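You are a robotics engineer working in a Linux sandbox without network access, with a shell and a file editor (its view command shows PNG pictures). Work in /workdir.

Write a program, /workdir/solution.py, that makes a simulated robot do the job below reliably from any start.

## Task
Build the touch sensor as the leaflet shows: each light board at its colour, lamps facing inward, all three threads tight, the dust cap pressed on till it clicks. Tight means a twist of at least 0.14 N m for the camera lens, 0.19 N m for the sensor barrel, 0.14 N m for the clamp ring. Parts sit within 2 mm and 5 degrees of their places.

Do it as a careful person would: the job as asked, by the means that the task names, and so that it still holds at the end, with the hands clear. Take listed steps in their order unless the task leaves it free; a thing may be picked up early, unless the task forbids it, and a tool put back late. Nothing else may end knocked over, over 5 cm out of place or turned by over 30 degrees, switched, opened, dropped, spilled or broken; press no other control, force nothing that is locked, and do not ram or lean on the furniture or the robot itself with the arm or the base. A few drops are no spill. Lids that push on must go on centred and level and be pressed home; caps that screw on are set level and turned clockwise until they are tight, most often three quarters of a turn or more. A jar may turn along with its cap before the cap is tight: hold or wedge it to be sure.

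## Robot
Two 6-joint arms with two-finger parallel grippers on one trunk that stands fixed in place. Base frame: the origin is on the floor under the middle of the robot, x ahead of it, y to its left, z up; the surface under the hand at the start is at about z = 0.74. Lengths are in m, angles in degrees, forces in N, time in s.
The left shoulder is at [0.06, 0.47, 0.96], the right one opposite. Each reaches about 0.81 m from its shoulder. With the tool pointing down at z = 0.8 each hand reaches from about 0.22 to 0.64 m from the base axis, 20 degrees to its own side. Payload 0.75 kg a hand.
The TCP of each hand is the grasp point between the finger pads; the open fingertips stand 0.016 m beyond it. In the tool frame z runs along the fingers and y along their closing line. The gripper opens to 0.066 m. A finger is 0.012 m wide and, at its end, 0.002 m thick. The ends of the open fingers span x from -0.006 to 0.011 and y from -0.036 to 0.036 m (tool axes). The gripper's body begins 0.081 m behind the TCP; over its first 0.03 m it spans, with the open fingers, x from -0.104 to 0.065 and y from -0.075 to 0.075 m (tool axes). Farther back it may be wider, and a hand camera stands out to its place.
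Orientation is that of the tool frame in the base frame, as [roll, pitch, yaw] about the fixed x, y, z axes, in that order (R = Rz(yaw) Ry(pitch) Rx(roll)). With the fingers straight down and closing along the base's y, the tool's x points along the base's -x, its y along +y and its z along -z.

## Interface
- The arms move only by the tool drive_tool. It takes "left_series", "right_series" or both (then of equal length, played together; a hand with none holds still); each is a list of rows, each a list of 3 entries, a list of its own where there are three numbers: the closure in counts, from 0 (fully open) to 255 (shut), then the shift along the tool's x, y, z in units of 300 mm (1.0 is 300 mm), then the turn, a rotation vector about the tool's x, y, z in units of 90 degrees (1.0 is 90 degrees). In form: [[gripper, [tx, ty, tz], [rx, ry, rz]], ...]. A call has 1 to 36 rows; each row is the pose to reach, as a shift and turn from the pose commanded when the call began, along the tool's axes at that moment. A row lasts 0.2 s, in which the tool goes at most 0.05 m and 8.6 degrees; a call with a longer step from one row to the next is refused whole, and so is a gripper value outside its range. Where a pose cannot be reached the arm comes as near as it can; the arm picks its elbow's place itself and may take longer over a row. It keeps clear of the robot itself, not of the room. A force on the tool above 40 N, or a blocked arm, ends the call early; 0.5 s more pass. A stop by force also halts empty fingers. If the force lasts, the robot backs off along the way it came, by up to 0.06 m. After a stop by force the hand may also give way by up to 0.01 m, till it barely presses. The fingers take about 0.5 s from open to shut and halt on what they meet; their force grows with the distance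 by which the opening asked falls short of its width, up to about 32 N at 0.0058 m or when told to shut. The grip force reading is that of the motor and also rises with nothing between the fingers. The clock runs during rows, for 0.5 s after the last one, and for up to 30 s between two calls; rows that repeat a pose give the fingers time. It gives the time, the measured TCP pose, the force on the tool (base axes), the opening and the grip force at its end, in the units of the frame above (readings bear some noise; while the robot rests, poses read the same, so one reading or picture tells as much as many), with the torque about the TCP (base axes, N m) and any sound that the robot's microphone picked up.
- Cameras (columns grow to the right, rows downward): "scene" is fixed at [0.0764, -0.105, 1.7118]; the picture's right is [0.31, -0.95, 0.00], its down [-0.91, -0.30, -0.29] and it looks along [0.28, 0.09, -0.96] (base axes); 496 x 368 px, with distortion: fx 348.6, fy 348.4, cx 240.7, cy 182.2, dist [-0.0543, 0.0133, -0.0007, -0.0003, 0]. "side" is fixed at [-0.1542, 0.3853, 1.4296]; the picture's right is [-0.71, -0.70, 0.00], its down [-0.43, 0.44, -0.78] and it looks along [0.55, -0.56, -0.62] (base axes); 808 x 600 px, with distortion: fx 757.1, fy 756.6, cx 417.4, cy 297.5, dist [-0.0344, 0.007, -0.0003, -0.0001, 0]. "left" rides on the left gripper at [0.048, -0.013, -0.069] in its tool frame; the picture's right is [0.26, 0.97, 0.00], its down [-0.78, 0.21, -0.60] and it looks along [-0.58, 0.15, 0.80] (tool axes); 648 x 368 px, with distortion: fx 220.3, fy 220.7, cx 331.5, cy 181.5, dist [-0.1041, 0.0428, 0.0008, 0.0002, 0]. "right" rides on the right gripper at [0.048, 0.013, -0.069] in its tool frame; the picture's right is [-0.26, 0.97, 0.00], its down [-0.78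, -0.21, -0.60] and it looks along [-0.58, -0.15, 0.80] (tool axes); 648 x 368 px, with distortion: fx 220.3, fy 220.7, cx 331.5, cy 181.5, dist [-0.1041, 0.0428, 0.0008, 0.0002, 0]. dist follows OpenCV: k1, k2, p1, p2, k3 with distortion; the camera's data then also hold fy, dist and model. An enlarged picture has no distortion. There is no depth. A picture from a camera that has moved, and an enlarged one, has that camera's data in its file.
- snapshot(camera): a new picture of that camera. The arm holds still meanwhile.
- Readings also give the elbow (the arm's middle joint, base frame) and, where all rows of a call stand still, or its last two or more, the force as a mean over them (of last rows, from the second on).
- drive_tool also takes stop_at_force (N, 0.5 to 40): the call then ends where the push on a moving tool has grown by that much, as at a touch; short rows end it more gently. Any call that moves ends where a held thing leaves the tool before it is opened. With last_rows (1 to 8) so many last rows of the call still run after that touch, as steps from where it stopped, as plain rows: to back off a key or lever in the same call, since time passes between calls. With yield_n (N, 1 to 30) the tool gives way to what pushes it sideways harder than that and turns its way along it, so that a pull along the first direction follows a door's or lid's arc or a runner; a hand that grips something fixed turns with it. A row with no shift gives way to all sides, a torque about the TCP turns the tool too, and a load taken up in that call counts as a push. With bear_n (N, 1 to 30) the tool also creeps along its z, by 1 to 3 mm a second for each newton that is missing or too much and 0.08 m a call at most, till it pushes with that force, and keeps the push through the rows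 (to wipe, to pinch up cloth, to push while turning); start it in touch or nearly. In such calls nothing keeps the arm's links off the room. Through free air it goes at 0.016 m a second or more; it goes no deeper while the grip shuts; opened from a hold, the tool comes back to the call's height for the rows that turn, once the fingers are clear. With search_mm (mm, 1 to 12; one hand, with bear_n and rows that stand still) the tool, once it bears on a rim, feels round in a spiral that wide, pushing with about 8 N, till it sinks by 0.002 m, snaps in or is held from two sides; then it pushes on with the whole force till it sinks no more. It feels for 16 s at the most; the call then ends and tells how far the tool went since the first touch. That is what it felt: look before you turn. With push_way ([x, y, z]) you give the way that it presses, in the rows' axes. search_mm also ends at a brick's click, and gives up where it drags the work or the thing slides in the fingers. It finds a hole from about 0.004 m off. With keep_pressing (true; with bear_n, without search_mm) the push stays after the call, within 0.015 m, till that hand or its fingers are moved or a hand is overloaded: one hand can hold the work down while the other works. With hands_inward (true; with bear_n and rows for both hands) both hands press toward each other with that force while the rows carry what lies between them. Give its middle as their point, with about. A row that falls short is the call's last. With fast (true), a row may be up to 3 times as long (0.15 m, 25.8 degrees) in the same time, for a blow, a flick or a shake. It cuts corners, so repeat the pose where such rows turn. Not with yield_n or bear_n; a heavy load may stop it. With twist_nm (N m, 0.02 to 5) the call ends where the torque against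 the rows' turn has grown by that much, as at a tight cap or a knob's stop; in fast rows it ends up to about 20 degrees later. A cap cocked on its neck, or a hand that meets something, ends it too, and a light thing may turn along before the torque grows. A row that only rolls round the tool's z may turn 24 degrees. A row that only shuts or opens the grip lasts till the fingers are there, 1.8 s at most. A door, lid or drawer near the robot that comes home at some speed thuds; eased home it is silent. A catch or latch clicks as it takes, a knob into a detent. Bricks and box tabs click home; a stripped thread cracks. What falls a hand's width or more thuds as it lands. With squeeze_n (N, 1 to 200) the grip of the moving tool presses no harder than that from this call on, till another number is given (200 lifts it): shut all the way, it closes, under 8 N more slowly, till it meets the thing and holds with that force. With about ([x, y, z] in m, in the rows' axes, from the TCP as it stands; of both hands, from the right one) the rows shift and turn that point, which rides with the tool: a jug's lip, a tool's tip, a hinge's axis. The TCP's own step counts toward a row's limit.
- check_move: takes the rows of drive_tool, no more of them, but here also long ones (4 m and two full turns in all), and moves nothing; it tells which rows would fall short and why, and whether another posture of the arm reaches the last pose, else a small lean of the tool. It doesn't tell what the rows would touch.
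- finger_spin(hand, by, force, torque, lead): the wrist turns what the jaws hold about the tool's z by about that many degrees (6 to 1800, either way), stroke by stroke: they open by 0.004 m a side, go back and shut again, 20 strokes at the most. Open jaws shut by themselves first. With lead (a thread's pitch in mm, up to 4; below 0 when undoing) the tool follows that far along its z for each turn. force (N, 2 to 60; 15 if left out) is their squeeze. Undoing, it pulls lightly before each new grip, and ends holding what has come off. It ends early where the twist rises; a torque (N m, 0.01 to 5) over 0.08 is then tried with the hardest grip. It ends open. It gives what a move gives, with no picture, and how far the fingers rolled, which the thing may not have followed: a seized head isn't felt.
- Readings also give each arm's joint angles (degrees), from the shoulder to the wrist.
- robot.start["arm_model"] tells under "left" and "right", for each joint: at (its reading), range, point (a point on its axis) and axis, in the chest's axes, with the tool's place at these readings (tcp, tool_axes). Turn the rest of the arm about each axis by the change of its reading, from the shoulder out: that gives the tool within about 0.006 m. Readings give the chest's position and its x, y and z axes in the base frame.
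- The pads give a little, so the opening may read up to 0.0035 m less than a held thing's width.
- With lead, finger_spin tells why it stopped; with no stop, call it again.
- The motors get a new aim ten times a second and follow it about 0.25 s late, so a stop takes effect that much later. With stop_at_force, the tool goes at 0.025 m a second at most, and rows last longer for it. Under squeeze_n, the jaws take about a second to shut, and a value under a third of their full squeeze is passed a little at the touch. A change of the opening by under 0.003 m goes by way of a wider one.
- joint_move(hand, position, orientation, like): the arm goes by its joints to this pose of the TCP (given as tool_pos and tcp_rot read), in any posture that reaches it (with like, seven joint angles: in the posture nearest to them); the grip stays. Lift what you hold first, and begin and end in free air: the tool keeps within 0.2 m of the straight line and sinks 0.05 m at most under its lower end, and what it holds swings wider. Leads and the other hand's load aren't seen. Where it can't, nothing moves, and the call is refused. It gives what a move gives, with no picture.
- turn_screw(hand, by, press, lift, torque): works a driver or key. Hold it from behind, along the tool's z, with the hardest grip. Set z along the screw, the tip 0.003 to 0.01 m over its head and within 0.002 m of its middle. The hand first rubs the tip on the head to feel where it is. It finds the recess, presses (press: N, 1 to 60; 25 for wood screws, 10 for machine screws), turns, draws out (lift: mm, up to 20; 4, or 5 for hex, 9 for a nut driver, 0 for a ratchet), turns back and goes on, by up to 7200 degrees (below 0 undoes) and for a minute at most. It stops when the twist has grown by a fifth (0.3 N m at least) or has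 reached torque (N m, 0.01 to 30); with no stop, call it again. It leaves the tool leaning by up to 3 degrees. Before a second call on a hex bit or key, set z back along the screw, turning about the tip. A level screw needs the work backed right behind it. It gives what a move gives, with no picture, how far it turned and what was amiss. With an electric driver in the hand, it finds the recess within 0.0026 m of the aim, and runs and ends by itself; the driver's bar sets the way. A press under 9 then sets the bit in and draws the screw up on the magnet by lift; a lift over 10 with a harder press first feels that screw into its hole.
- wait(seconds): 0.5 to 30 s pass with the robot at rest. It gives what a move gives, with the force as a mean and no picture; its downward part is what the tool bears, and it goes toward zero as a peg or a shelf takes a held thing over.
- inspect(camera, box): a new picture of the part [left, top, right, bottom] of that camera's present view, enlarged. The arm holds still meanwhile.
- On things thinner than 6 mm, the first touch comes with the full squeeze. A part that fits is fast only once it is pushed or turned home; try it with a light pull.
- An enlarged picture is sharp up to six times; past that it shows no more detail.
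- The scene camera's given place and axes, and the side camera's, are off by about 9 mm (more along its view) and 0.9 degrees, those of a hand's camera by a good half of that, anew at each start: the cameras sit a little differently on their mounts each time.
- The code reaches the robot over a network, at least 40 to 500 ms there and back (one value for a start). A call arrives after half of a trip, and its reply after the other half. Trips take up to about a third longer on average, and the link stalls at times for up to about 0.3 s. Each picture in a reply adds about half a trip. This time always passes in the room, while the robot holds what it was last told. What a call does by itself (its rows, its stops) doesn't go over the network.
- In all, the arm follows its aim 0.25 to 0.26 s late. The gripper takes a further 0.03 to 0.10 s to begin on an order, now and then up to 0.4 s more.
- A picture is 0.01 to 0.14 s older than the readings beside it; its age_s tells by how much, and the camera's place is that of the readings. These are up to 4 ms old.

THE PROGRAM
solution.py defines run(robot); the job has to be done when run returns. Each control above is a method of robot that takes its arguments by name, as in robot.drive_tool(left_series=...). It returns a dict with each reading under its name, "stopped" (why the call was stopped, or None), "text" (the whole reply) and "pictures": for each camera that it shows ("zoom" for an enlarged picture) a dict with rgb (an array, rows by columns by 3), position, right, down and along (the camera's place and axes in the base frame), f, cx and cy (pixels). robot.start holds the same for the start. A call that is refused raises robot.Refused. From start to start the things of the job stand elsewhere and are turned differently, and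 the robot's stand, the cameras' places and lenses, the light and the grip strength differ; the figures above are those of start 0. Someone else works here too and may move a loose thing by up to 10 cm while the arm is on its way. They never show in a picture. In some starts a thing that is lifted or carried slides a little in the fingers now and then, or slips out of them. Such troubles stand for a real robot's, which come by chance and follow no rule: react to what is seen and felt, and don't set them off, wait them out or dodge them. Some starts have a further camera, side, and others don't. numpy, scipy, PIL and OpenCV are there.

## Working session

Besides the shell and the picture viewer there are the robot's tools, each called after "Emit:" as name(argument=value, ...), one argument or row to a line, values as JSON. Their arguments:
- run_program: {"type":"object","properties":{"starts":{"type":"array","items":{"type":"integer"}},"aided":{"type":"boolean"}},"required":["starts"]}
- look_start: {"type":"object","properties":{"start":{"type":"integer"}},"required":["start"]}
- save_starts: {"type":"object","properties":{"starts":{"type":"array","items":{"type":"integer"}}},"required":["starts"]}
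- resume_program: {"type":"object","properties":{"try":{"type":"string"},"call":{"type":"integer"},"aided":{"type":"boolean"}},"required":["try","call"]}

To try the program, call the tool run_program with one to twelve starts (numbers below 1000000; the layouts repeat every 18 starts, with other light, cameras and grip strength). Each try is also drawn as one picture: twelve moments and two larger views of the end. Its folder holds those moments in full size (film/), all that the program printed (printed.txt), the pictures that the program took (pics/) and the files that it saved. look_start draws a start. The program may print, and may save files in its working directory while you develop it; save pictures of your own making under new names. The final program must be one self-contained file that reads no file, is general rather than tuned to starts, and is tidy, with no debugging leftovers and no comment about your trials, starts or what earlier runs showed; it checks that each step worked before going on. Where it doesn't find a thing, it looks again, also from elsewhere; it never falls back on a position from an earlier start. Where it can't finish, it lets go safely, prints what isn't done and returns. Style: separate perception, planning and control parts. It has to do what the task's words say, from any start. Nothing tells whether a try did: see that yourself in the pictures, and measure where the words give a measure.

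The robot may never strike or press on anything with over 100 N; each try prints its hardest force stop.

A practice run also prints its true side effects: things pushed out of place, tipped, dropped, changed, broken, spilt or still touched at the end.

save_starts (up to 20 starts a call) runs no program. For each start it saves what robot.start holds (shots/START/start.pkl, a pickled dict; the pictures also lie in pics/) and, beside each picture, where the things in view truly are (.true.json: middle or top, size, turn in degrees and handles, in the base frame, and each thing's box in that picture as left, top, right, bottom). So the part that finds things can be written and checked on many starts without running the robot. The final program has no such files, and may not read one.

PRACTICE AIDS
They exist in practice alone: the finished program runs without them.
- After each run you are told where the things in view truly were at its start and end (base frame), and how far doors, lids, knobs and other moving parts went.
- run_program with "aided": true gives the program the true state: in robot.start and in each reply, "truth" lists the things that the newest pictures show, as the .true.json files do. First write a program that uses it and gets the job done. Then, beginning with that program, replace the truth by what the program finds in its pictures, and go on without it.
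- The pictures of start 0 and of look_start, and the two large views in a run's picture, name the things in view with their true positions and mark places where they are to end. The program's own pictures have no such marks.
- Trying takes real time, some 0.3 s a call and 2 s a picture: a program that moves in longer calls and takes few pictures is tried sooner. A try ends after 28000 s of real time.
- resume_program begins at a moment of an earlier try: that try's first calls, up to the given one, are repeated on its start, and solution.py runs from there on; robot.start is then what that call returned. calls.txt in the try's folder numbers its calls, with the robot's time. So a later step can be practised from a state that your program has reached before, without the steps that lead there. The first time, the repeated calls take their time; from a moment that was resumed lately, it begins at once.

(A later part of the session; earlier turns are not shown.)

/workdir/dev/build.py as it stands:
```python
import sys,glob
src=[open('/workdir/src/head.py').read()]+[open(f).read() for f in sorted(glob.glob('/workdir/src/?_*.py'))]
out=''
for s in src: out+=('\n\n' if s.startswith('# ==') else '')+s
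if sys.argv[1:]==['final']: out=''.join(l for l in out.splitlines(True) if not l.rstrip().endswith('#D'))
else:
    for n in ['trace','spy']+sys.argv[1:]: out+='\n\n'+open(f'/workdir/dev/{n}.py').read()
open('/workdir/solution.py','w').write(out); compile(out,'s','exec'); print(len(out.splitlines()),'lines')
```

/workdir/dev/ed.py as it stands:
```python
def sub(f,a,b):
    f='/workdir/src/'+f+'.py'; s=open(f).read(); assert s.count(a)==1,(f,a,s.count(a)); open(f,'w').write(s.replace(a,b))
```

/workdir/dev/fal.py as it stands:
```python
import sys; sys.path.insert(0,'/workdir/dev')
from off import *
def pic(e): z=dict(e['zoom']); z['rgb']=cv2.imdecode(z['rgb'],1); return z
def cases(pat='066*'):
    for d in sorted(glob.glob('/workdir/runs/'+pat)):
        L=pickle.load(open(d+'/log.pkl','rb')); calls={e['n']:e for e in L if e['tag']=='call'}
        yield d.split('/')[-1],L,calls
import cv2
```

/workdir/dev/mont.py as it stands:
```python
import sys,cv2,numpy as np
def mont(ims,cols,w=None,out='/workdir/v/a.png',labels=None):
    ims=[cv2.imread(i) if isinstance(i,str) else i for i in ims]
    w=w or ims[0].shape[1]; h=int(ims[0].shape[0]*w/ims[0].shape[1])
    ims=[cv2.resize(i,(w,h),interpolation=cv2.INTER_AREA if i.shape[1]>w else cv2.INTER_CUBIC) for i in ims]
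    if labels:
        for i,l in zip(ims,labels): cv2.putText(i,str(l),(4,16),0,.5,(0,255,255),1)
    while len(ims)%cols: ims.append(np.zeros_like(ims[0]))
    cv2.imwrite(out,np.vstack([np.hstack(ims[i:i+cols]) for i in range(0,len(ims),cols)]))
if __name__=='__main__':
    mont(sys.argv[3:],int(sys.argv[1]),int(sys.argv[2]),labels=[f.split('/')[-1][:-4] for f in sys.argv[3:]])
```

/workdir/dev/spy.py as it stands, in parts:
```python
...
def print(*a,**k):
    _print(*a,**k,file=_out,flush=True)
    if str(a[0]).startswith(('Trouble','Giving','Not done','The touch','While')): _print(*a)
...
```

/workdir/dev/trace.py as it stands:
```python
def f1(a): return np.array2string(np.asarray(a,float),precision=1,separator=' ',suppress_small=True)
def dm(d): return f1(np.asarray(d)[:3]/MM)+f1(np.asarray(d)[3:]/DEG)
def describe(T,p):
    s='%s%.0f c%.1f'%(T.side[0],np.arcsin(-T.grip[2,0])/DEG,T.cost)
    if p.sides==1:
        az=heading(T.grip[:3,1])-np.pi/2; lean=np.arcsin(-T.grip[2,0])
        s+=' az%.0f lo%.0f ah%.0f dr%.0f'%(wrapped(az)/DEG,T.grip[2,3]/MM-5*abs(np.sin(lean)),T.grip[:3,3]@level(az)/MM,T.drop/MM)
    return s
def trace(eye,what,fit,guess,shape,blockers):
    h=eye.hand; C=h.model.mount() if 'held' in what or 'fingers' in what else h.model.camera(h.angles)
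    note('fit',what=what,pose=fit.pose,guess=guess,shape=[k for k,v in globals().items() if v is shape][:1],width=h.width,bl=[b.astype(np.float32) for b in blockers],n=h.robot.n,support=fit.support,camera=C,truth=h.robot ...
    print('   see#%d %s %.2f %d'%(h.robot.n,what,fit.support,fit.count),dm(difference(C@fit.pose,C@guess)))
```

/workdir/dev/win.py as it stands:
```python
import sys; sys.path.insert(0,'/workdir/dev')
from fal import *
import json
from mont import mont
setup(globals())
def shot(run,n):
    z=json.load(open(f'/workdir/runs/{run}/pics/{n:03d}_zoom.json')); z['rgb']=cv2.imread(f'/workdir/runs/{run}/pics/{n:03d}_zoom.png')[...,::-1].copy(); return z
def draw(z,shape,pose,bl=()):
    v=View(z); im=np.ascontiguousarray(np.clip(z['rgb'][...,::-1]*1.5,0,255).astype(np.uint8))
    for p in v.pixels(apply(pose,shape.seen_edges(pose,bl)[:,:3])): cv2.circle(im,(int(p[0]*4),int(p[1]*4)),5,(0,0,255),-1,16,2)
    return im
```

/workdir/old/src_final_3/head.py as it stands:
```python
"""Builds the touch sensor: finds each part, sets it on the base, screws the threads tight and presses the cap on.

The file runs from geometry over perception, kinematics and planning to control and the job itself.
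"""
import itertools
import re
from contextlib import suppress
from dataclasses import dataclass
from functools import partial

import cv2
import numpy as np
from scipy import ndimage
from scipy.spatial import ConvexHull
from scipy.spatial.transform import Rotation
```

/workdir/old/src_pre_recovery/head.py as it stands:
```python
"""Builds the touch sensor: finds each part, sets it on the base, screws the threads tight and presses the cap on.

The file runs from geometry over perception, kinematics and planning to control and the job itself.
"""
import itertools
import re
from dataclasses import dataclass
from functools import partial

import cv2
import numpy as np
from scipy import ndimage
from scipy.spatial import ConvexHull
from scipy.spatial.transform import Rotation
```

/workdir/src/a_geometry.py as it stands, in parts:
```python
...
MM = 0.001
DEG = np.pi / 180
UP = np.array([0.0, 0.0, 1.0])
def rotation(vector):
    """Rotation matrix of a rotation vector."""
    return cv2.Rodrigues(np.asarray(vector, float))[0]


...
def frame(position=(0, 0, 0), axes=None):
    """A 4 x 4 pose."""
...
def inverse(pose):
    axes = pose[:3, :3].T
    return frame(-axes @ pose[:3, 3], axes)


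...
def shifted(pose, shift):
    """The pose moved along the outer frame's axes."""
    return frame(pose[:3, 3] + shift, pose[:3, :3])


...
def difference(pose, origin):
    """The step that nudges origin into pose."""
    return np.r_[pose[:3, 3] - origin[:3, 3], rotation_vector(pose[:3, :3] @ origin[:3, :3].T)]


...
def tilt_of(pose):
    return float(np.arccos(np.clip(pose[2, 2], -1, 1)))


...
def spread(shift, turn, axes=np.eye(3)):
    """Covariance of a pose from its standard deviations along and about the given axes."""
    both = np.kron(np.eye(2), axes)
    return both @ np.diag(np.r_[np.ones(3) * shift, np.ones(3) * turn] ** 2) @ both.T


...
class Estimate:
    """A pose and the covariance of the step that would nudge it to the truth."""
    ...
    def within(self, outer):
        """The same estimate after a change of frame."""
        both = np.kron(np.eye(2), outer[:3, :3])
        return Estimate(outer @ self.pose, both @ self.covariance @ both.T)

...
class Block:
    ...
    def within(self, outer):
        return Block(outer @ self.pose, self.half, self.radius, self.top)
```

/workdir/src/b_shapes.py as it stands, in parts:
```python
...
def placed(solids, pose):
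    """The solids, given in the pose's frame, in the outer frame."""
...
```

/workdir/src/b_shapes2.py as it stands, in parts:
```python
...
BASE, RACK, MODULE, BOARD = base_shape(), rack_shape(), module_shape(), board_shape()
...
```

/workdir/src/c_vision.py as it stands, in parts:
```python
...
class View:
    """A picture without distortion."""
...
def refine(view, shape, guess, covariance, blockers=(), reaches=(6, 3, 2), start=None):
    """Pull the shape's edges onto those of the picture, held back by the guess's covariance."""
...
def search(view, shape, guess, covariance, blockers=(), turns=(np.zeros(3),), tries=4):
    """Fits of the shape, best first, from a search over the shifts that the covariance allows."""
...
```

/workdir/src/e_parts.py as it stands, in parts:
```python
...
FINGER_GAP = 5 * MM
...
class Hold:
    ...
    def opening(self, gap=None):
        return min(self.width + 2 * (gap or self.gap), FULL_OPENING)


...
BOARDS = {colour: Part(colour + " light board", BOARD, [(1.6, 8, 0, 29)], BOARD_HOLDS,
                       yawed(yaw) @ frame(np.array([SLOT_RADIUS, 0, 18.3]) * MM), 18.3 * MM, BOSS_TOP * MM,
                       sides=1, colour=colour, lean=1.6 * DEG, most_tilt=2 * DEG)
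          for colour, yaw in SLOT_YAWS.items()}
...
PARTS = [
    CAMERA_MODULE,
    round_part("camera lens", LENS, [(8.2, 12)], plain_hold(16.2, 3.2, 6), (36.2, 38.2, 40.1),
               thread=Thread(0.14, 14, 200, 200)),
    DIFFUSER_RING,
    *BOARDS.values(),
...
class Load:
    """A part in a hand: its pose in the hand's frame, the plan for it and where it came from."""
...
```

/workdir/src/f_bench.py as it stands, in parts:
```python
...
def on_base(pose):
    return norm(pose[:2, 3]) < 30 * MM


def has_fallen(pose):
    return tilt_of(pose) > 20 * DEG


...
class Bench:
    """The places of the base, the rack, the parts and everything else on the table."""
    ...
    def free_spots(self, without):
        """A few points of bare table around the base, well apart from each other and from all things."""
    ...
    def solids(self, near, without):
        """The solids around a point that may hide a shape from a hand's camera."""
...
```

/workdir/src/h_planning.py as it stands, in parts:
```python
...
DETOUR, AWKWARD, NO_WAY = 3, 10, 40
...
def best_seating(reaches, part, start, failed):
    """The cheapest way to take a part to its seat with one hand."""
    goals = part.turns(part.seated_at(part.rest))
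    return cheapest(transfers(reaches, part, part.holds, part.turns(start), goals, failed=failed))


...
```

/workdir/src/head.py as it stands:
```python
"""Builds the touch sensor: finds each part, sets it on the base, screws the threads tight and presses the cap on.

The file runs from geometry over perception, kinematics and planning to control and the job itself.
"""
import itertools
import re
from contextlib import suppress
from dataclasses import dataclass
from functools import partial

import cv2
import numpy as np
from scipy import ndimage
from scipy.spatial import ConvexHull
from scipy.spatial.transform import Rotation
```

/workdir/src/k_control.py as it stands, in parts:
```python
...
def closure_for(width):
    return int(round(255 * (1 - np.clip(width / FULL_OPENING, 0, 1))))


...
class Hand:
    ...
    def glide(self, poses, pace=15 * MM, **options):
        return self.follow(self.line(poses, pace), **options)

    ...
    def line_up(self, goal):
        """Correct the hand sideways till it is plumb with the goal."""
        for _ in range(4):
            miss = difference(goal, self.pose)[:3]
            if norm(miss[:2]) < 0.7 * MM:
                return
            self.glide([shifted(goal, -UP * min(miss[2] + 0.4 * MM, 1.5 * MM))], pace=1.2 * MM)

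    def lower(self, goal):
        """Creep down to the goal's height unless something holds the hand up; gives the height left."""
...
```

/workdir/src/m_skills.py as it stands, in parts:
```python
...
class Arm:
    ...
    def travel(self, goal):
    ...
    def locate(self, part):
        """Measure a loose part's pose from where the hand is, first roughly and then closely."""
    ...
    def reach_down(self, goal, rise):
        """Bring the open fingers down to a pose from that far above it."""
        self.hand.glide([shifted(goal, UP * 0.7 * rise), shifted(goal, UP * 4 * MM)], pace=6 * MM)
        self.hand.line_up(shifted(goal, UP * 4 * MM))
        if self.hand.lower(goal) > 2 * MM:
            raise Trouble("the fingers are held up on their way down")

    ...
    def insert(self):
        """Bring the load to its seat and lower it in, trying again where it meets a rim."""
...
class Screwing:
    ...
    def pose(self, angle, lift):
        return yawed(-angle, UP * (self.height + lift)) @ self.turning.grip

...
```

View /workdir/v/a.png

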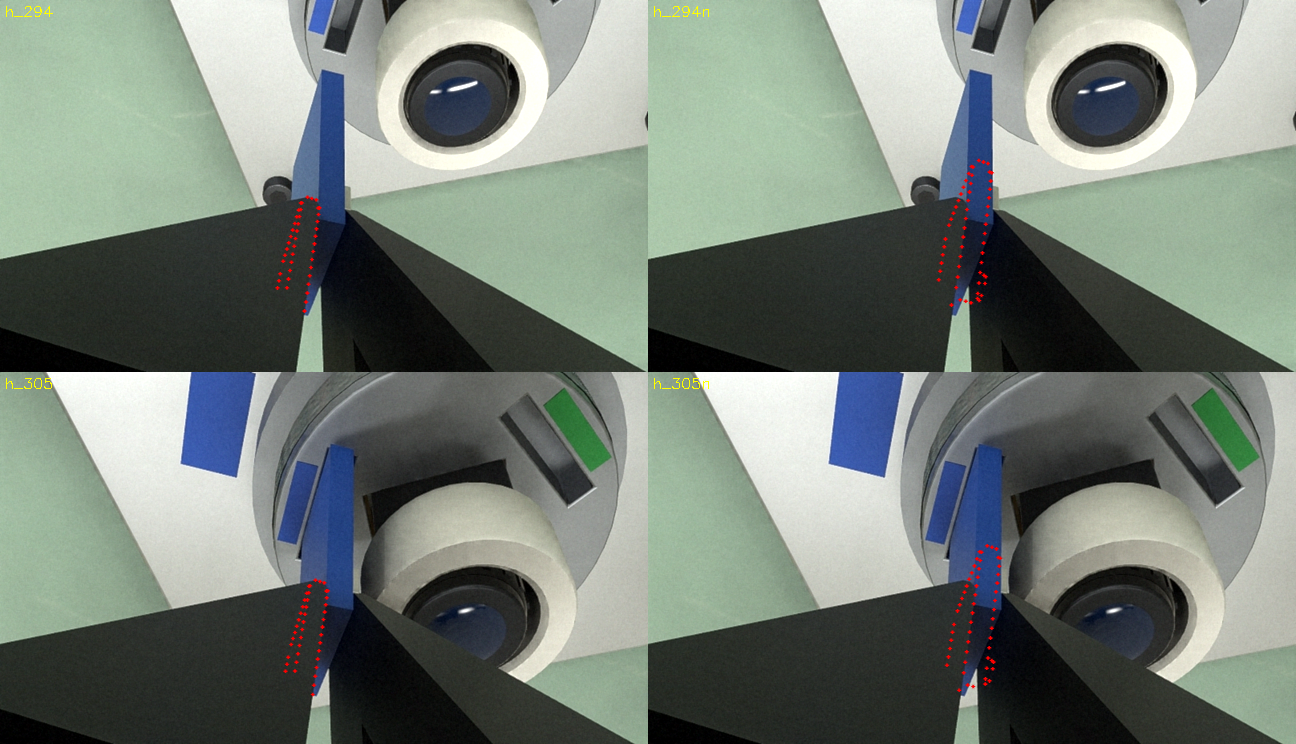

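```bash
cd /workdir; cat > /tmp/r4.py <<'EOF'
import sys; sys.path.insert(0,'/workdir/dev')
exec(open('/workdir/dev/win.py').read())
exec(open('/workdir/dev/trace.py').read())
B=Bench(); p=BOARDS['blue']; B.places={q:q.seat for q in PARTS[:3]}; W=frame((.448,0,.74)); run='069_start89'
bl=lambda T,w: placed(B.solids(np.zeros(3),w),T)
def cam(n,g=None):
    v=View(shot(run,n)); g=inverse(v.pose)@W if g is None else inverse(v.pose)@g
    f=search(v,BASE,g,spread(.008,.03),bl(g,BASE),tries=8)[0]; f=refine(v,BASE,f.pose,spread(.01,.05),bl(f.pose,BASE),(4,3,2)); print(n,'base %.2f'%f.support,f.count); return v,f.pose
v,T=cam(293); W2=v.pose@T
v,T5=cam(305,W2); v4=View(shot(run,294)); T4=inverse(v4.pose)@W2
for n,v,T,h in ((305,v,T5,.005),(294,v4,T4,.04)):
    res=[]
    for a in range(-48,49,8):
        g=Estimate(p.seat@frame(UP*(h+.025))@frame(axes=rotation(np.array([a*DEG,0,0])))@frame(-UP*.025),spread(np.array([1.5,3,4])*MM,np.array([4,2,2])*DEG,p.seat[:3,:3])).within(T)
        r=search(v,BOARD,g.pose,g.covariance,bl(T,p),tries=3)[0]; res.append(r)
    res.sort(key=lambda r:-r.support*r.count)
    for r in res[:4]: print(n,'%.2f %d'%(r.support,r.count),dm(difference(inverse(T@p.seat)@r.pose,np.eye(4))))
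    cv2.imwrite(f'/tmp/g_{n}.png',draw(shot(run,n),BOARD,res[0].pose,bl(T,p)))
    cv2.imwrite(f'/tmp/g_{n}s.png',draw(shot(run,n),BOARD,T@p.seat@frame(UP*h),bl(T,p)))
EOF
OMP_NUM_THREADS=1 timeout 80 python3 /tmp/r4.py; python3 dev/mont.py 2 648 /tmp/g_*.png; cp v/a.png v/b.png; p=runs/069_start94/pics; ls $p | grep png | sed 's/_zoom.png//' | awk '$1>560 && $1<700' | tr '\n' ' '
```

```text
293 base 0.86 241
305 base 0.62 166
305 0.59 84 [ 0.7 -3.2  7.6][-8.4 -0.2  1. ]
305 0.59 84 [ 0.7 -3.1  7.6][-8.5 -0.2  1. ]
305 0.58 84 [ 0.7 -3.2  7.6][-8.6 -0.3  1. ]
305 0.59 77 [ 0.4 -1.7  6.7][-7.2  0.1  0.6]
294 0.65 95 [ 3.9  0.7 40.7][ 1.4 -1.  -0. ]
294 0.65 95 [ 3.9  0.7 40.8][ 1.5 -1.  -0. ]
294 0.65 95 [ 3.9  0.7 40.7][ 1.5 -1.  -0. ]
294 0.65 95 [ 3.9  0.7 40.7][ 1.4 -1.  -0. ]
568 569 579 587 592 593 595 596 597 598 600 601 609 610 620 622 627 628 629 630 632 633 635 636 658 659 661 662 664 665 667 668 670 671 672 673 674 675 676 677 679 682 687 688 690 691 693 694 696 697 699 
```

View /workdir/v/b.png

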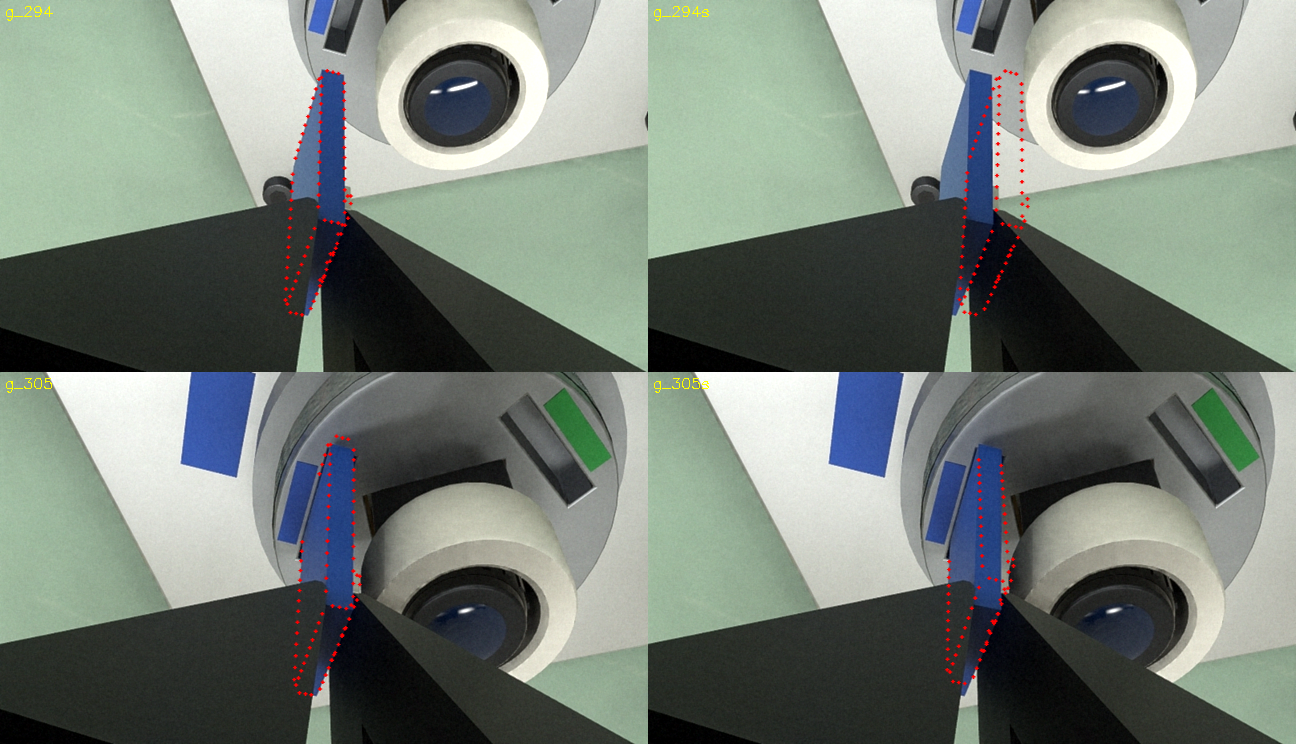

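```bash
cd /workdir; cat > /tmp/e4.py <<'EOF'
import sys; sys.path.insert(0,'/workdir/dev')
from ed import sub
sub('h_planning','''    fallen = part.colour and has_fallen(start)
    options = [] if fallen else [best_seating(reaches, part, start, failed)]
    hard = fallen or options[0].cost > (NO_WAY if on_base(start) else 2 * AWKWARD)
    if part.colour and hard and (spots := bench.free_spots(part)):
''','''    options = [best_seating(reaches, part, start, failed)] if tilt_of(start) < 68 * DEG else []
    if part.colour and all(option.cost > 2 * AWKWARD for option in options) and (spots := bench.free_spots(part)):
''')
sub('m_skills','''    def pick(self, part, transfer):
        hand, hold = self.hand, transfer.hold
        grip = inverse(self.bench.places[part]) @ transfer.pick
        rise = part.height - grip[2, 3] + 20 * MM
        hand.closure = 0
        self.travel(shifted(transfer.pick, UP * rise))
        place = self.bench.places[part] if on_base(self.bench.places[part]) else self.locate(part)
        hand.grip(hold.opening(FINGER_GAP))
        self.reach_down(shifted(place @ grip, UP * hold.dip), rise)
        if hold.dip:
            hand.lower(shifted(place @ grip, -UP * hold.dip))
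''','''    def come_from_above(self, part, grip, hold, rise):
        """Bring the open fingers straight down around a part."""
        self.hand.closure = 0
        self.travel(shifted(self.bench.places[part] @ grip, UP * rise))
        place = self.bench.places[part] if on_base(self.bench.places[part]) else self.locate(part)
        self.hand.grip(hold.opening(FINGER_GAP))
        self.reach_down(shifted(place @ grip, UP * hold.dip), rise)
        if hold.dip:
            self.hand.lower(shifted(place @ grip, -UP * hold.dip))

    def come_endwise(self, board, grip, hold, rise):
        """Slide the open fingers along the axis of a board that leans far over, as one cocked in its slot."""
        self.hand.closure = closure_for(hold.opening(FINGER_GAP))
        self.travel(self.bench.places[board] @ shifted(grip, UP * rise))
        place = self.locate(board)
        self.hand.glide([place @ shifted(grip, UP * back * rise) for back in (0.7, 0)], pace=2 * MM)
        self.hand.line_up(place @ grip)

    def pick(self, part, transfer):
        hand, hold = self.hand, transfer.hold
        grip = inverse(self.bench.places[part]) @ transfer.pick
        endwise = part.colour and has_fallen(self.bench.places[part]) and on_base(transfer.goal)
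        (self.come_endwise if endwise else self.come_from_above)(part, grip, hold, part.height - grip[2, 3] + 20 * MM)
        place = self.bench.places[part]
''')
sub('m_skills','''        self.load = Load(part, held, transfer, self.bench.places.pop(part))
''','''        self.load = Load(part, held, transfer, part.seat if endwise else place)
        del self.bench.places[part]
''')
EOF
python3 /tmp/e4.py; p=runs/069_start94/pics; python3 dev/mont.py 5 324 $p/{630,633,636,659,662,665,668,688,691,694,697,700,703,714,717,720,726,729,732,737,740,743,746,843,846}_zoom.png
```

```text
(no output)
```

View /workdir/v/a.png

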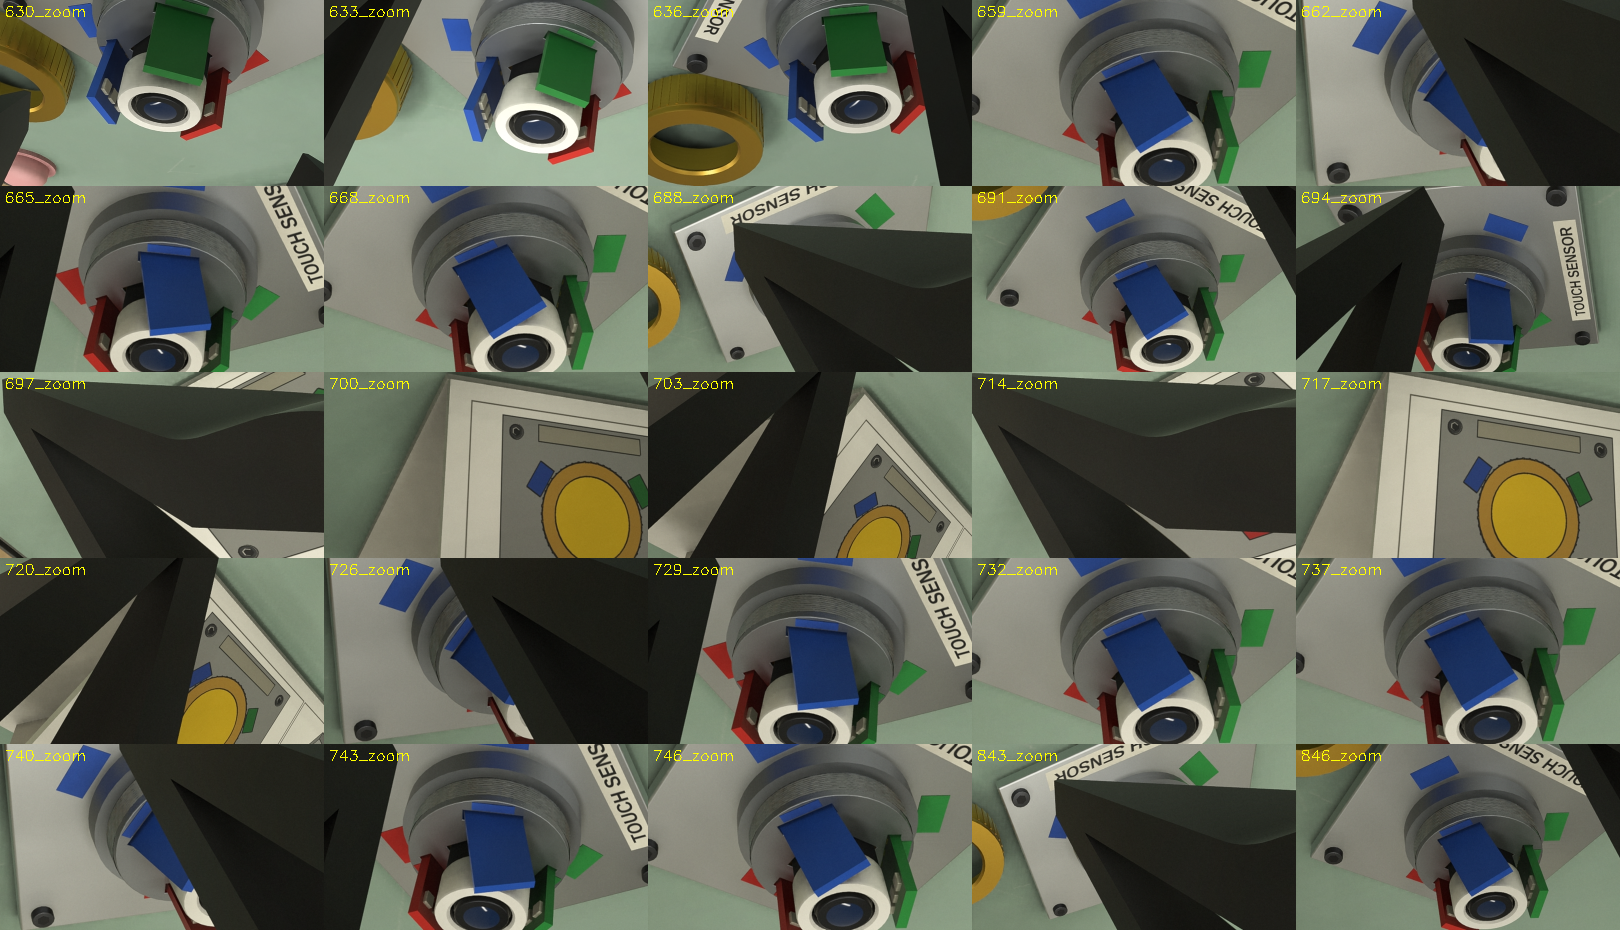

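```bash
cd /workdir; ls src; wc -l src/*; python3 dev/build.py final; awk 'length>120' solution.py | wc -l; python3 -c "import ast;ast.parse(open('solution.py').read())"; wc -l solution.py; diff old/final_3.py solution.py
```

```text
a_geometry.py
b_shapes.py
b_shapes2.py
c_vision.py
c_vision2.py
c_vision3.py
d_kinematics.py
e_parts.py
f_bench.py
h_planning.py
head.py
k_control.py
m_skills.py
n_job.py
   140 src/a_geometry.py
   119 src/b_shapes.py
    83 src/b_shapes2.py
   185 src/c_vision.py
   200 src/c_vision2.py
   108 src/c_vision3.py
   179 src/d_kinematics.py
   181 src/e_parts.py
   225 src/f_bench.py
   234 src/h_planning.py
    15 src/head.py
   231 src/k_control.py
   428 src/m_skills.py
   210 src/n_job.py
  2538 total
2532 lines
0
2532 solution.py
696c696
<         return min((pose, pose @ yawed(np.pi)), key=lambda turned: self.tint_at(apply(turned, screws))[:, 1].sum())
---
>         return min((pose, pose @ yawed(np.pi)), key=lambda turned: self.tint_at(apply(turned, screws))[:, 0].sum())
714c714
<         return (labels == 1 + sizes[1:, cv2.CC_STAT_AREA].argmax()).astype(np.uint8)
---
>         return (labels == np.argmax([0, *sizes[1:, cv2.CC_STAT_AREA]])).astype(np.uint8)
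1312,1313c1312,1313
<     def stray_spots(self, overview, colour):
<         """The few points where a fallen board may lie, those nearest to its way from the rack first."""
---
>     def stray_spots(self, overview, board, with_seat):
>         """The few points where a lost board may be, those nearest to its way from the rack first."""
1315c1315,1316
<         spots = [apply(inverse(self.to_robot), spot) for spot in tinted_spots(overview, colour, self.to_robot)]
---
>         spots = [apply(inverse(self.to_robot), spot) for spot in tinted_spots(overview, board.colour, self.to_robot)]
>         spots += [apply(board.seat, UP * board.height)] * with_seat
1625,1628c1626,1627
<     fallen = part.colour and has_fallen(start)
<     options = [] if fallen else [best_seating(reaches, part, start, failed)]
<     hard = fallen or options[0].cost > (NO_WAY if on_base(start) else 2 * AWKWARD)
<     if part.colour and hard and (spots := bench.free_spots(part)):
---
>     options = [best_seating(reaches, part, start, failed)] if tilt_of(start) < 68 * DEG else []
>     if part.colour and all(option.cost > 2 * AWKWARD for option in options) and (spots := bench.free_spots(part)):
2028,2033c2027,2030
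<     def pick(self, part, transfer):
<         hand, hold = self.hand, transfer.hold
<         grip = inverse(self.bench.places[part]) @ transfer.pick
<         rise = part.height - grip[2, 3] + 20 * MM
<         hand.closure = 0
<         self.travel(shifted(transfer.pick, UP * rise))
---
>     def come_from_above(self, part, grip, hold, rise):
>         """Bring the open fingers straight down around a part."""
>         self.hand.closure = 0
>         self.travel(shifted(self.bench.places[part] @ grip, UP * rise))
2035c2032
<         hand.grip(hold.opening(FINGER_GAP))
---
>         self.hand.grip(hold.opening(FINGER_GAP))
2038c2035,2050
<             hand.lower(shifted(place @ grip, -UP * hold.dip))
---
>             self.hand.lower(shifted(place @ grip, -UP * hold.dip))
> 
>     def come_endwise(self, board, grip, hold, rise):
>         """Slide the open fingers along the axis of a board that leans far over, as one cocked in its slot."""
>         self.hand.closure = closure_for(hold.opening(FINGER_GAP))
>         self.travel(self.bench.places[board] @ shifted(grip, UP * rise))
>         place = self.locate(board)
>         self.hand.glide([place @ shifted(grip, UP * back * rise) for back in (0.7, 0)], pace=2 * MM)
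>         self.hand.line_up(place @ grip)
> 
>     def pick(self, part, transfer):
>         hand, hold = self.hand, transfer.hold
>         grip = inverse(self.bench.places[part]) @ transfer.pick
>         endwise = part.colour and has_fallen(self.bench.places[part]) and on_base(transfer.goal)
>         (self.come_endwise if endwise else self.come_from_above)(part, grip, hold, part.height - grip[2, 3] + 20 * MM)
>         place = self.bench.places[part]
2046c2058,2059
<         self.load = Load(part, held, transfer, self.bench.places.pop(part))
---
>         self.load = Load(part, held, transfer, part.seat if endwise else place)
>         del self.bench.places[part]
2365c2378
<         for overview in self.overviews():
---
>         for number, overview in enumerate(self.overviews()):
2367c2380,2384
<             if part in self.bench.places or (part.colour and self.find_stray(part, overview)):
---
>             if part.colour and part not in self.bench.places:
>                 self.seek_stray(part, self.bench.stray_spots(overview, part, number == 0))
>                 if number == 0:
>                     self.bench.map_table(overview)
>             if part in self.bench.places:
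2374,2381c2391,2394
<     def find_stray(self, board, overview):
<         """Look closely where an overview shows a board's colour; tells whether the board is found."""
<         for spot in self.bench.stray_spots(overview, board.colour):
<             if self.use(self.nearer_side(spot)).find_fallen(board, spot):
<                 self.bench.map_table(overview)
<                 return True
<         self.use(None)
<         return False
---
>     def seek_stray(self, board, spots):
>         """Look closely at these points till a board is found, or else park again."""
>         if not any(self.use(self.nearer_side(spot)).find_fallen(board, spot) for spot in spots):
>             self.use(None)
```

```bash
cd /workdir; cat src/f_bench.py; cat src/n_job.py
```

```text
# ======================================================================
# Perception: what stands where (from here on, poses are in the frame of the sensor's base)
# ======================================================================
SURE_SCORE = 1.6


def on_base(pose):
    return norm(pose[:2, 3]) < 30 * MM


def has_fallen(pose):
    return tilt_of(pose) > 20 * DEG


def room_taken(part, pose):
    """Blocks that cover a part, whether it stands or has fallen."""
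    if on_base(pose) or not has_fallen(pose):
        return part.blocks(pose)
    ends = apply(pose, [np.zeros(3), UP * part.height])
    return [Block(yawed(heading(pose[:3, 2]), ends.mean(axis=0) * [1, 1, 0]),
                  np.array([norm((ends[1] - ends[0])[:2]) / 2, 0]), part.radius, ends[:, 2].max() + part.radius)]


def mishaps(part, pose):
    """Poses in which a round part may lie instead: cocked on a rim, or tipped with the module that bears it."""
    axes = [level(azimuth) for azimuth in np.arange(0, 360, 30) * DEG]
    poses = [nudged(pose, np.r_[UP * part.radius, axis] * 8 * DEG) for axis in axes[::2] if not part.sides]
    if part is DIFFUSER_RING:
        foot = CAMERA_MODULE.seat
        poses += [nudged(foot, np.r_[UP * 10 * MM, axis] * tilt * DEG) @ inverse(foot) @ pose
                  for axis in axes for tilt in (12, 23)]
    return poses


def shows_board(view, pose, blockers, colour):
    """Tells whether the picture has a board's colour where a board in that pose would show."""
    points = apply(pose, BOARD_SKIN)
    pixels = view.pixels(points)
    pixels = pixels[view.holds(pixels) & ~hidden(points, placed(BOARD.solids, pose) + blockers)]
    return len(pixels) > 4 and tinge(tints_of(np.maximum(sample(view.rgb, pixels[None])[0], 0) + 4), colour) > 0.2


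class Bench:
    """The places of the base, the rack, the parts and everything else on the table."""

    def __init__(self):
        self.to_robot = None
        self.rack = None
        self.clutter = None
        self.clearings = []
        self.places = {}
        self.misses = []

    def forget_loose_things(self):
        self.rack = self.clutter = None
        self.places = {part: pose for part, pose in self.places.items() if on_base(pose)}

    def missed(self, part):
        """Note that a part is not where it was thought to be."""
        self.misses.append((part, self.places.pop(part)[:3, 3]))

    def take_in(self, overview):
        """Fill in, from an overview, what has no place yet."""
        if self.to_robot is None:
            score, pose = overview.candidates(BASE, 2)[0]
            if score < SURE_SCORE:
                return
            self.to_robot = overview.base_facing(pose)
        self.find_boards(overview)
        self.find_others(overview)
        if self.clutter is None:
            self.map_table(overview)

    def map_table(self, overview):
        known = [block.within(self.to_robot) for block in self.blocks()]
        self.clutter = Relief(overview.clutter(known), self.to_robot)
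        self.clearings = [apply(inverse(self.to_robot), point) for point in overview.clearings()]

    def free_spots(self, without):
        """A few points of bare table around the base, well apart from each other and from all things."""
        spots, obstacles = [], self.obstacles(without)
        for point in sorted(self.clearings, key=norm):
            room = min(obstacle.distance(point + UP * 8 * MM) for obstacle in obstacles)
            if room > 35 * MM and all(norm(point - spot) > 75 * MM for spot in spots):
                spots.append(point)
        return spots[:9]

    def stray_spots(self, overview, board, with_seat):
        """The few points where a lost board may be, those nearest to its way from the rack first."""
        way = np.zeros(3) if self.rack is None else self.rack[:3, 3] / 2
        spots = [apply(inverse(self.to_robot), spot) for spot in tinted_spots(overview, board.colour, self.to_robot)]
        spots += [apply(board.seat, UP * board.height)] * with_seat
        return sorted(spots, key=lambda spot: norm(spot - way))[:3]

    def find_boards(self, overview):
        score, pose = overview.candidates(RACK, 2)[0]
        if score > SURE_SCORE:
            rack = overview.rack_facing(pose)
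            self.rack = inverse(self.to_robot) @ rack
            for colour, place in overview.boards(rack).items():
                self.places.setdefault(BOARDS[colour], inverse(self.to_robot) @ place)

    def find_others(self, overview):
        offers = []
        for part in PARTS:
            if part not in self.places and part.shape in FACES:
                for score, pose in overview.candidates(part.shape, part.sides):
                    pose = inverse(self.to_robot) @ pose
                    misses = sum(other is part and norm(at - pose[:3, 3]) < 10 * MM for other, at in self.misses)
                    offers.append((score - 0.1 * misses, part, pose))
        for score, part, pose in sorted(offers, key=lambda offer: -offer[0]):
            room = min(block.distance(pose[:3, 3]) for block in self.blocks())
            if score > SURE_SCORE and part not in self.places and room > part.radius / 2:
                self.places[part] = pose
                print("  found", part.name, "%.2f" % score, f1(pose[:3, 3] / MM))  #D

    def blocks(self, without=None):
        blocks = list(BASE_BLOCKS)
        if self.rack is not None:
            blocks.append(Block(self.rack, np.array([20, 68]) * MM, 0, 17 * MM))
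        return blocks + [block for part, pose in self.places.items() if part is not without
                         for block in room_taken(part, pose)]

    def obstacles(self, without=None):
        return self.blocks(without) + ([self.clutter] if self.clutter else [])

    def solids(self, near, without):
        """The solids around a point that may hide a shape from a hand's camera."""
        things = [(BASE, BASE, np.eye(4)), (RACK, RACK, self.rack)]
        things += [(part, part.shape, pose) for part, pose in self.places.items()]
        return [solid for thing, shape, pose in things
                if thing is not without and pose is not None and norm((pose[:3, 3] - near)[:2]) < 0.14
                for solid in placed(shape.solids, pose)]


class Eye:
    """Measures things with the camera of one hand."""

    def __init__(self, hand, bench):
        self.hand = hand
        self.bench = bench

    @property
    def model(self):
        return self.hand.model

    def blockers(self, without, load=None):
        in_hand = finger_shape(self.hand.width).solids + (placed(load.part.shape.solids, load.held) if load else [])
        camera = self.model.camera(self.hand.angles)
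        return (placed(in_hand, inverse(self.model.mount()))
                + placed(self.bench.solids(camera[:3, 3], without), inverse(camera)))

    def study_base(self, load=None):
        """Find the base and let the arm's model learn from it; tells whether it was found."""
        base = Estimate(np.eye(4), spread(0.6 * MM, 0.3 * DEG))
        rough = self.model.expected(self.hand.angles, base)
        view, angles = self.hand.look(rough.position, 0.06 + 2 * rough.doubt)
        guess, blockers = self.model.expected(angles, base), self.blockers(BASE, load)
        fit = search(view, BASE, guess.pose, guess.covariance, blockers)[0]
        fit = refine(view, BASE, fit.pose, spread(10 * MM, 3 * DEG), blockers, (3, 2))
        found = fit.support > 0.6 and fit.count > 60
        trace(self, "base", fit, guess.pose, BASE, blockers)  #D
        if found:
            self.model.learn(angles, fit)
        return found

    def study_fingers(self):
        """Find the empty fingers and let the arm's model learn how its camera is mounted."""
        guess = self.model.expected(None, Estimate(np.eye(4), spread(0.5 * MM, 0.3 * DEG)))
        view, _ = self.hand.look(guess.position, 0.05)
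        shape = finger_shape(self.hand.width)
        fit = search(view, shape, guess.pose, guess.covariance)[0]
        fit = refine(view, shape, fit.pose, spread(3 * MM, 1 * DEG), (), (3, 2))
        trace(self, "fingers", fit, guess.pose, shape, ())  #D
        if fit.support > 0.5:
            self.model.learn(None, fit)
        return fit.support > 0.5

    def fit_part(self, part, estimate, turns, in_hand, others=(), colour=None):
        """A part's pose in the base's or the hand's frame, near the estimate or the others; None if it isn't seen."""
        rough = self.model.expected(None if in_hand else self.hand.angles, estimate)
        stray = max((norm(other.position - estimate.position) for other in others), default=0)
        ball = np.hypot(part.radius, part.height / 2) + 2.5 * rough.doubt + stray
        view, angles = self.hand.look(apply(rough.pose, UP * part.height / 2), ball)
        guess, *others = (self.model.expected(None if in_hand else angles, each) for each in (estimate, *others))
        camera = self.model.mount() if in_hand else self.model.camera(angles)
        blockers, turns = self.blockers(part), [camera[:3, :3].T @ turn for turn in turns]
        find = partial(search_clear if part.clear else search, view, part.shape, blockers=blockers)
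        near = find(guess.pose, guess.covariance / 9, tries=2)[0]
        fits = find(guess.pose, guess.covariance, turns=turns)
        fits += [find(other.pose, other.covariance, tries=2)[0] for other in others]
        best = max(fits, key=lambda fit: fit.merit)
        fit = near if near.merit > best.merit - (0.05 if part.clear else 0.02) else best
        trace(self, part.name + " held" * in_hand, fit, guess.pose, part.shape, self.blockers(part))  #D
        enough = 0.45 if on_base(estimate.pose) and not in_hand else 0.38
        seen = fit.support > enough and fit.count > 20 and (not colour or shows_board(view, fit.pose, blockers, colour))
        return camera @ fit.pose if seen else None

    def standing(self, part, pose, doubt):
        """The pose of a part that rests on the table or in the rack, about that near to the pose."""
        swings = (2, 5, 2) if part.sides == 1 and not has_fallen(pose) else (0.4, 0.4, 5)
        axes = rotation(UP * heading(pose[:3, 0]))
        covariance = spread(np.array([doubt, doubt, 0.8 * MM]), np.array(swings) * DEG, axes)
        turns = [UP * angle * DEG for angle in ((-8, 0, 8) if part.sides > 1 else (0,))]
        found = self.fit_part(part, Estimate(pose, covariance), turns, False)
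        if found is None or part.sides == 1:
            return found
        return yawed(heading((found if part.sides else pose)[:3, 0]), found[:3, 3])

    def sighting(self, part, spot):
        view, angles = self.hand.look(apply(inverse(self.model.camera(self.hand.angles)), spot), 38 * MM)
        return Sighting(view, self.model.camera(angles), self.blockers(part))

    def seated(self, part, pose):
        """The pose of a part that was left in this pose on the base."""
        estimate = Estimate(pose, spread(np.array([1, 1, 2]) * MM, np.array([2, 4, 2]) * DEG, pose[:3, :3]))
        others = [Estimate(other, spread(0.8 * MM, 3 * DEG)) for other in mishaps(part, pose)]
        turns = [pose[:3, 1] * angle * DEG for angle in (-4, 0, 4)]
        return self.fit_part(part, estimate, turns, False, others, part.colour)

    def in_fingers(self, load):
        """The pose of a held part in the hand's frame; it may have slid or swung between the pads."""
        estimate = Estimate(load.held, spread(np.array([2, 0.4, 2]) * MM, np.array([1.5, 6, 1.5]) * DEG))
        swings = range(-load.part.most_swing, load.part.most_swing + 1, 8)
        return self.fit_part(load.part, estimate, [np.array([0, angle * DEG, 0]) for angle in swings], True)
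# ======================================================================
# The job
# ======================================================================
MOST_TRIES = 8


class Job:
    """Builds the sensor in the leaflet's order, with one arm at work and the other parked."""

    def __init__(self, robot):
        self.robot = robot
        self.bench = Bench()
        self.arms = {side: Arm(robot, side, self.bench) for side in ("left", "right")}
        self.in_use = None
        self.failed_picks = {part: [] for part in PARTS}
        self.screwings = {}
        self.steps = [("find the base", self.prepare)]
        for part in PARTS:
            if part is SENSOR_BARREL:
                self.steps.append(("check the light boards", self.check_boards))
            self.steps.append((f"place the {part.name}", partial(self.place, part)))
            if part in BOARDS.values():
                self.steps.append((f"check the {DIFFUSER_RING.name} beside the {part.name}", self.check_diffuser))
            if part.thread:
                self.steps.append((f"tighten the {part.name}", partial(self.tighten, part)))
        self.steps.append((f"press the {DUST_CAP.name} on", partial(self.press, DUST_CAP)))
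        self.steps.append(("take the hands clear", partial(self.use, None)))

    def use(self, side):
        if side != self.in_use:
            if self.in_use:
                self.arms[self.in_use].park()
            if side:
                self.arms[side].wake()
        self.in_use = side
        return self.arms.get(side)

    def reaches(self, without):
        return {side: arm.reach(without) for side, arm in self.arms.items()}

    def overviews(self):
        yield Overview(table_tiles(self.robot, "scene"))
        for number in range(2):
            for arm in self.arms.values():
                yield arm.overview(arm.lookouts[number])

    def survey(self, part):
        """Look the table over with both arms away, from more places till the part is found; tells whether it is."""
        self.use(None)
        self.bench.forget_loose_things()
        for number, overview in enumerate(self.overviews()):
            self.bench.take_in(overview)
            if part.colour and part not in self.bench.places:
                self.seek_stray(part, self.bench.stray_spots(overview, part, number == 0))
                if number == 0:
                    self.bench.map_table(overview)
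            if part in self.bench.places:
                return True
        return False

    def nearer_side(self, point):
        return min(self.arms, key=lambda side: norm(self.arms[side].hand.model.shoulder - point))

    def seek_stray(self, board, spots):
        """Look closely at these points till a board is found, or else park again."""
        if not any(self.use(self.nearer_side(spot)).find_fallen(board, spot) for spot in spots):
            self.use(None)

    def prepare(self):
        """Park both arms, find the base and calibrate each arm on it."""
        self.use(None)
        for arm in self.arms.values():
            arm.hand.swing(arm.parking)
        self.survey(PARTS[0])
        if self.bench.to_robot is None:
            raise Trouble("the base is not found")
        for side in self.arms:
            self.use(side).calibrate()

    def is_seated(self, part, height, most_rise=1.8 * MM):
        """Look at a part's seat with the arm in use, or else with the nearer one."""
        swings = (None,) * bool(self.in_use) + (-40, 40, 0)
        self.bench.places.setdefault(part, part.seated_at(height))
        return self.use(self.in_use or self.nearer_side(0)).finds_seated(part, height, most_rise, swings)

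    def fetch(self, part):
        """Take a part up for its seat, if need be by way of the table; gives the arm that holds it."""
        while len(self.failed_picks[part]) < 2 * MOST_TRIES:
            transfer = best_transfer(self.reaches(part), part, self.bench, self.failed_picks[part])
            if transfer is None:
                self.bench.missed(part)
                raise Trouble(f"no hand can take the {part.name} to its place")
            print("PLACE", part.name, describe(transfer, part), f1(transfer.goal[:3, 3] / MM), f1(transfer.goal[2, :3]), "t %.0f" % self.robot.t)  #D
            self.failed_picks[part].append(transfer.pick)
            arm = self.use(transfer.side)
            arm.pick(part, transfer)
            if on_base(transfer.goal):
                return arm
            arm.set_down()
        raise Trouble(f"the {part.name} has been taken up too often")

    def place(self, part):
        if part not in self.bench.places and not self.survey(part):
            if self.is_seated(part, part.rest):
                return
            if part not in self.bench.places:
                raise Trouble(f"the {part.name} is not found")
        arm = self.fetch(part)
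        self.screwings.pop(part, None)
        for each in self.arms.values():
            each.hand.snaps = 0
        arm.insert()
        if part.thread:
            arm.start_thread()
        if part.lean:
            arm.set_lean()
        arm.let_go()
        if not self.is_seated(part, part.rest):
            raise Trouble(f"the {part.name} is not on its seat")

    def check_diffuser(self):
        """Look at the diffuser ring, which a finger may tip along with the camera module, and push it upright."""
        ring = DIFFUSER_RING
        if self.is_seated(ring, ring.rest):
            return
        if ring in self.bench.places:
            side, start, goal = best_nudge(self.reaches(ring), ring, self.bench.places[ring])
            print("NUDGE", side, dm(difference(start, np.eye(4))))  #D
            self.use(side).nudge(start, goal)
        raise Trouble(f"the {ring.name} is not seen upright")

    def check_boards(self):
        """Look at all the boards again, since setting one may tip another, and set anew those that lean."""
        for _ in range(len(BOARDS) + 1):
            if self.in_use:
                self.arms[self.in_use].look_down(UP * 47 * MM, 0)
            leaning = next((board for board in BOARDS.values() if not self.is_seated(board, board.rest)), None)
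            if leaning is None:
                return self.check_diffuser()
            self.place(leaning)
        raise Trouble("the light boards do not stay upright")

    def tighten(self, part):
        if part not in self.bench.places or (part in self.screwings
                                             and not self.is_seated(part, self.screwings[part].height, 3.5 * MM)):
            self.place(part)
        if part not in self.screwings:
            turning = best_turning(self.reaches(part), part, self.in_use)
            if turning is None:
                raise Trouble(f"no hand can turn the {part.name}")
            self.screwings[part] = Screwing(self.arms[turning.side], part, turning)
            print("SCREW", part.name, turning.side, "lean %.0f sweep %.0f" % (np.arcsin(-turning.grip[2, 0]) / DEG, turning.sweep / DEG), "t %.0f" % self.robot.t)  #D
        self.use(self.screwings[part].turning.side)
        self.screwings[part].run()
        if not self.is_seated(part, part.seat[2, 3]):
            raise Trouble(f"the {part.name} is not down on its seat")

    @property
    def snapped(self):
        """Whether a snap was heard since the last part was picked up."""
        return any(arm.hand.snaps for arm in self.arms.values())

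    def press(self, part):
        """Press a part home; one that has caught short of home is first taken off and set anew."""
        if self.snapped or not self.is_seated(part, part.rest):
            self.place(part)
        side, pose = best_press(self.reaches(part), apply(self.bench.places[part], UP * part.height))
        print("PRESS", side, "t %.0f" % self.robot.t)  #D
        self.use(side).press(pose)
        if not (self.snapped and self.is_seated(part, part.seat[2, 3], 0.8 * MM)):
            raise Trouble(f"the {part.name} has not clicked home")

    def free_hand(self):
        if self.in_use:
            self.arms[self.in_use].put_back()

    def attempt(self, step, tries=MOST_TRIES):
        """Do a step, freeing the hand and beginning anew after each trouble; tells whether it is done."""
        for number in range(tries):
            try:
                if number:
                    self.free_hand()
                step()
                return True
            except (Trouble, self.robot.Refused) as trouble:
                print(f"Trouble: {trouble}.")
        return False

    def build(self):
        """Take the steps in turn till one fails; gives the names of those that are not done."""
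        while self.steps:
            keep(self)  #D
            if not self.attempt(self.steps[0][1]):
                break
            self.steps.pop(0)
        return [name for name, _ in self.steps]

    def give_up(self):
        if self.attempt(self.free_hand, 2):
            self.attempt(partial(self.use, None), 2)


def run(robot):
    job = Job(robot)
    undone = job.build()
    if undone:
        job.give_up()
        print("Not done:", "; ".join(undone) + ".")
    else:
        print("The touch sensor is built.")
```

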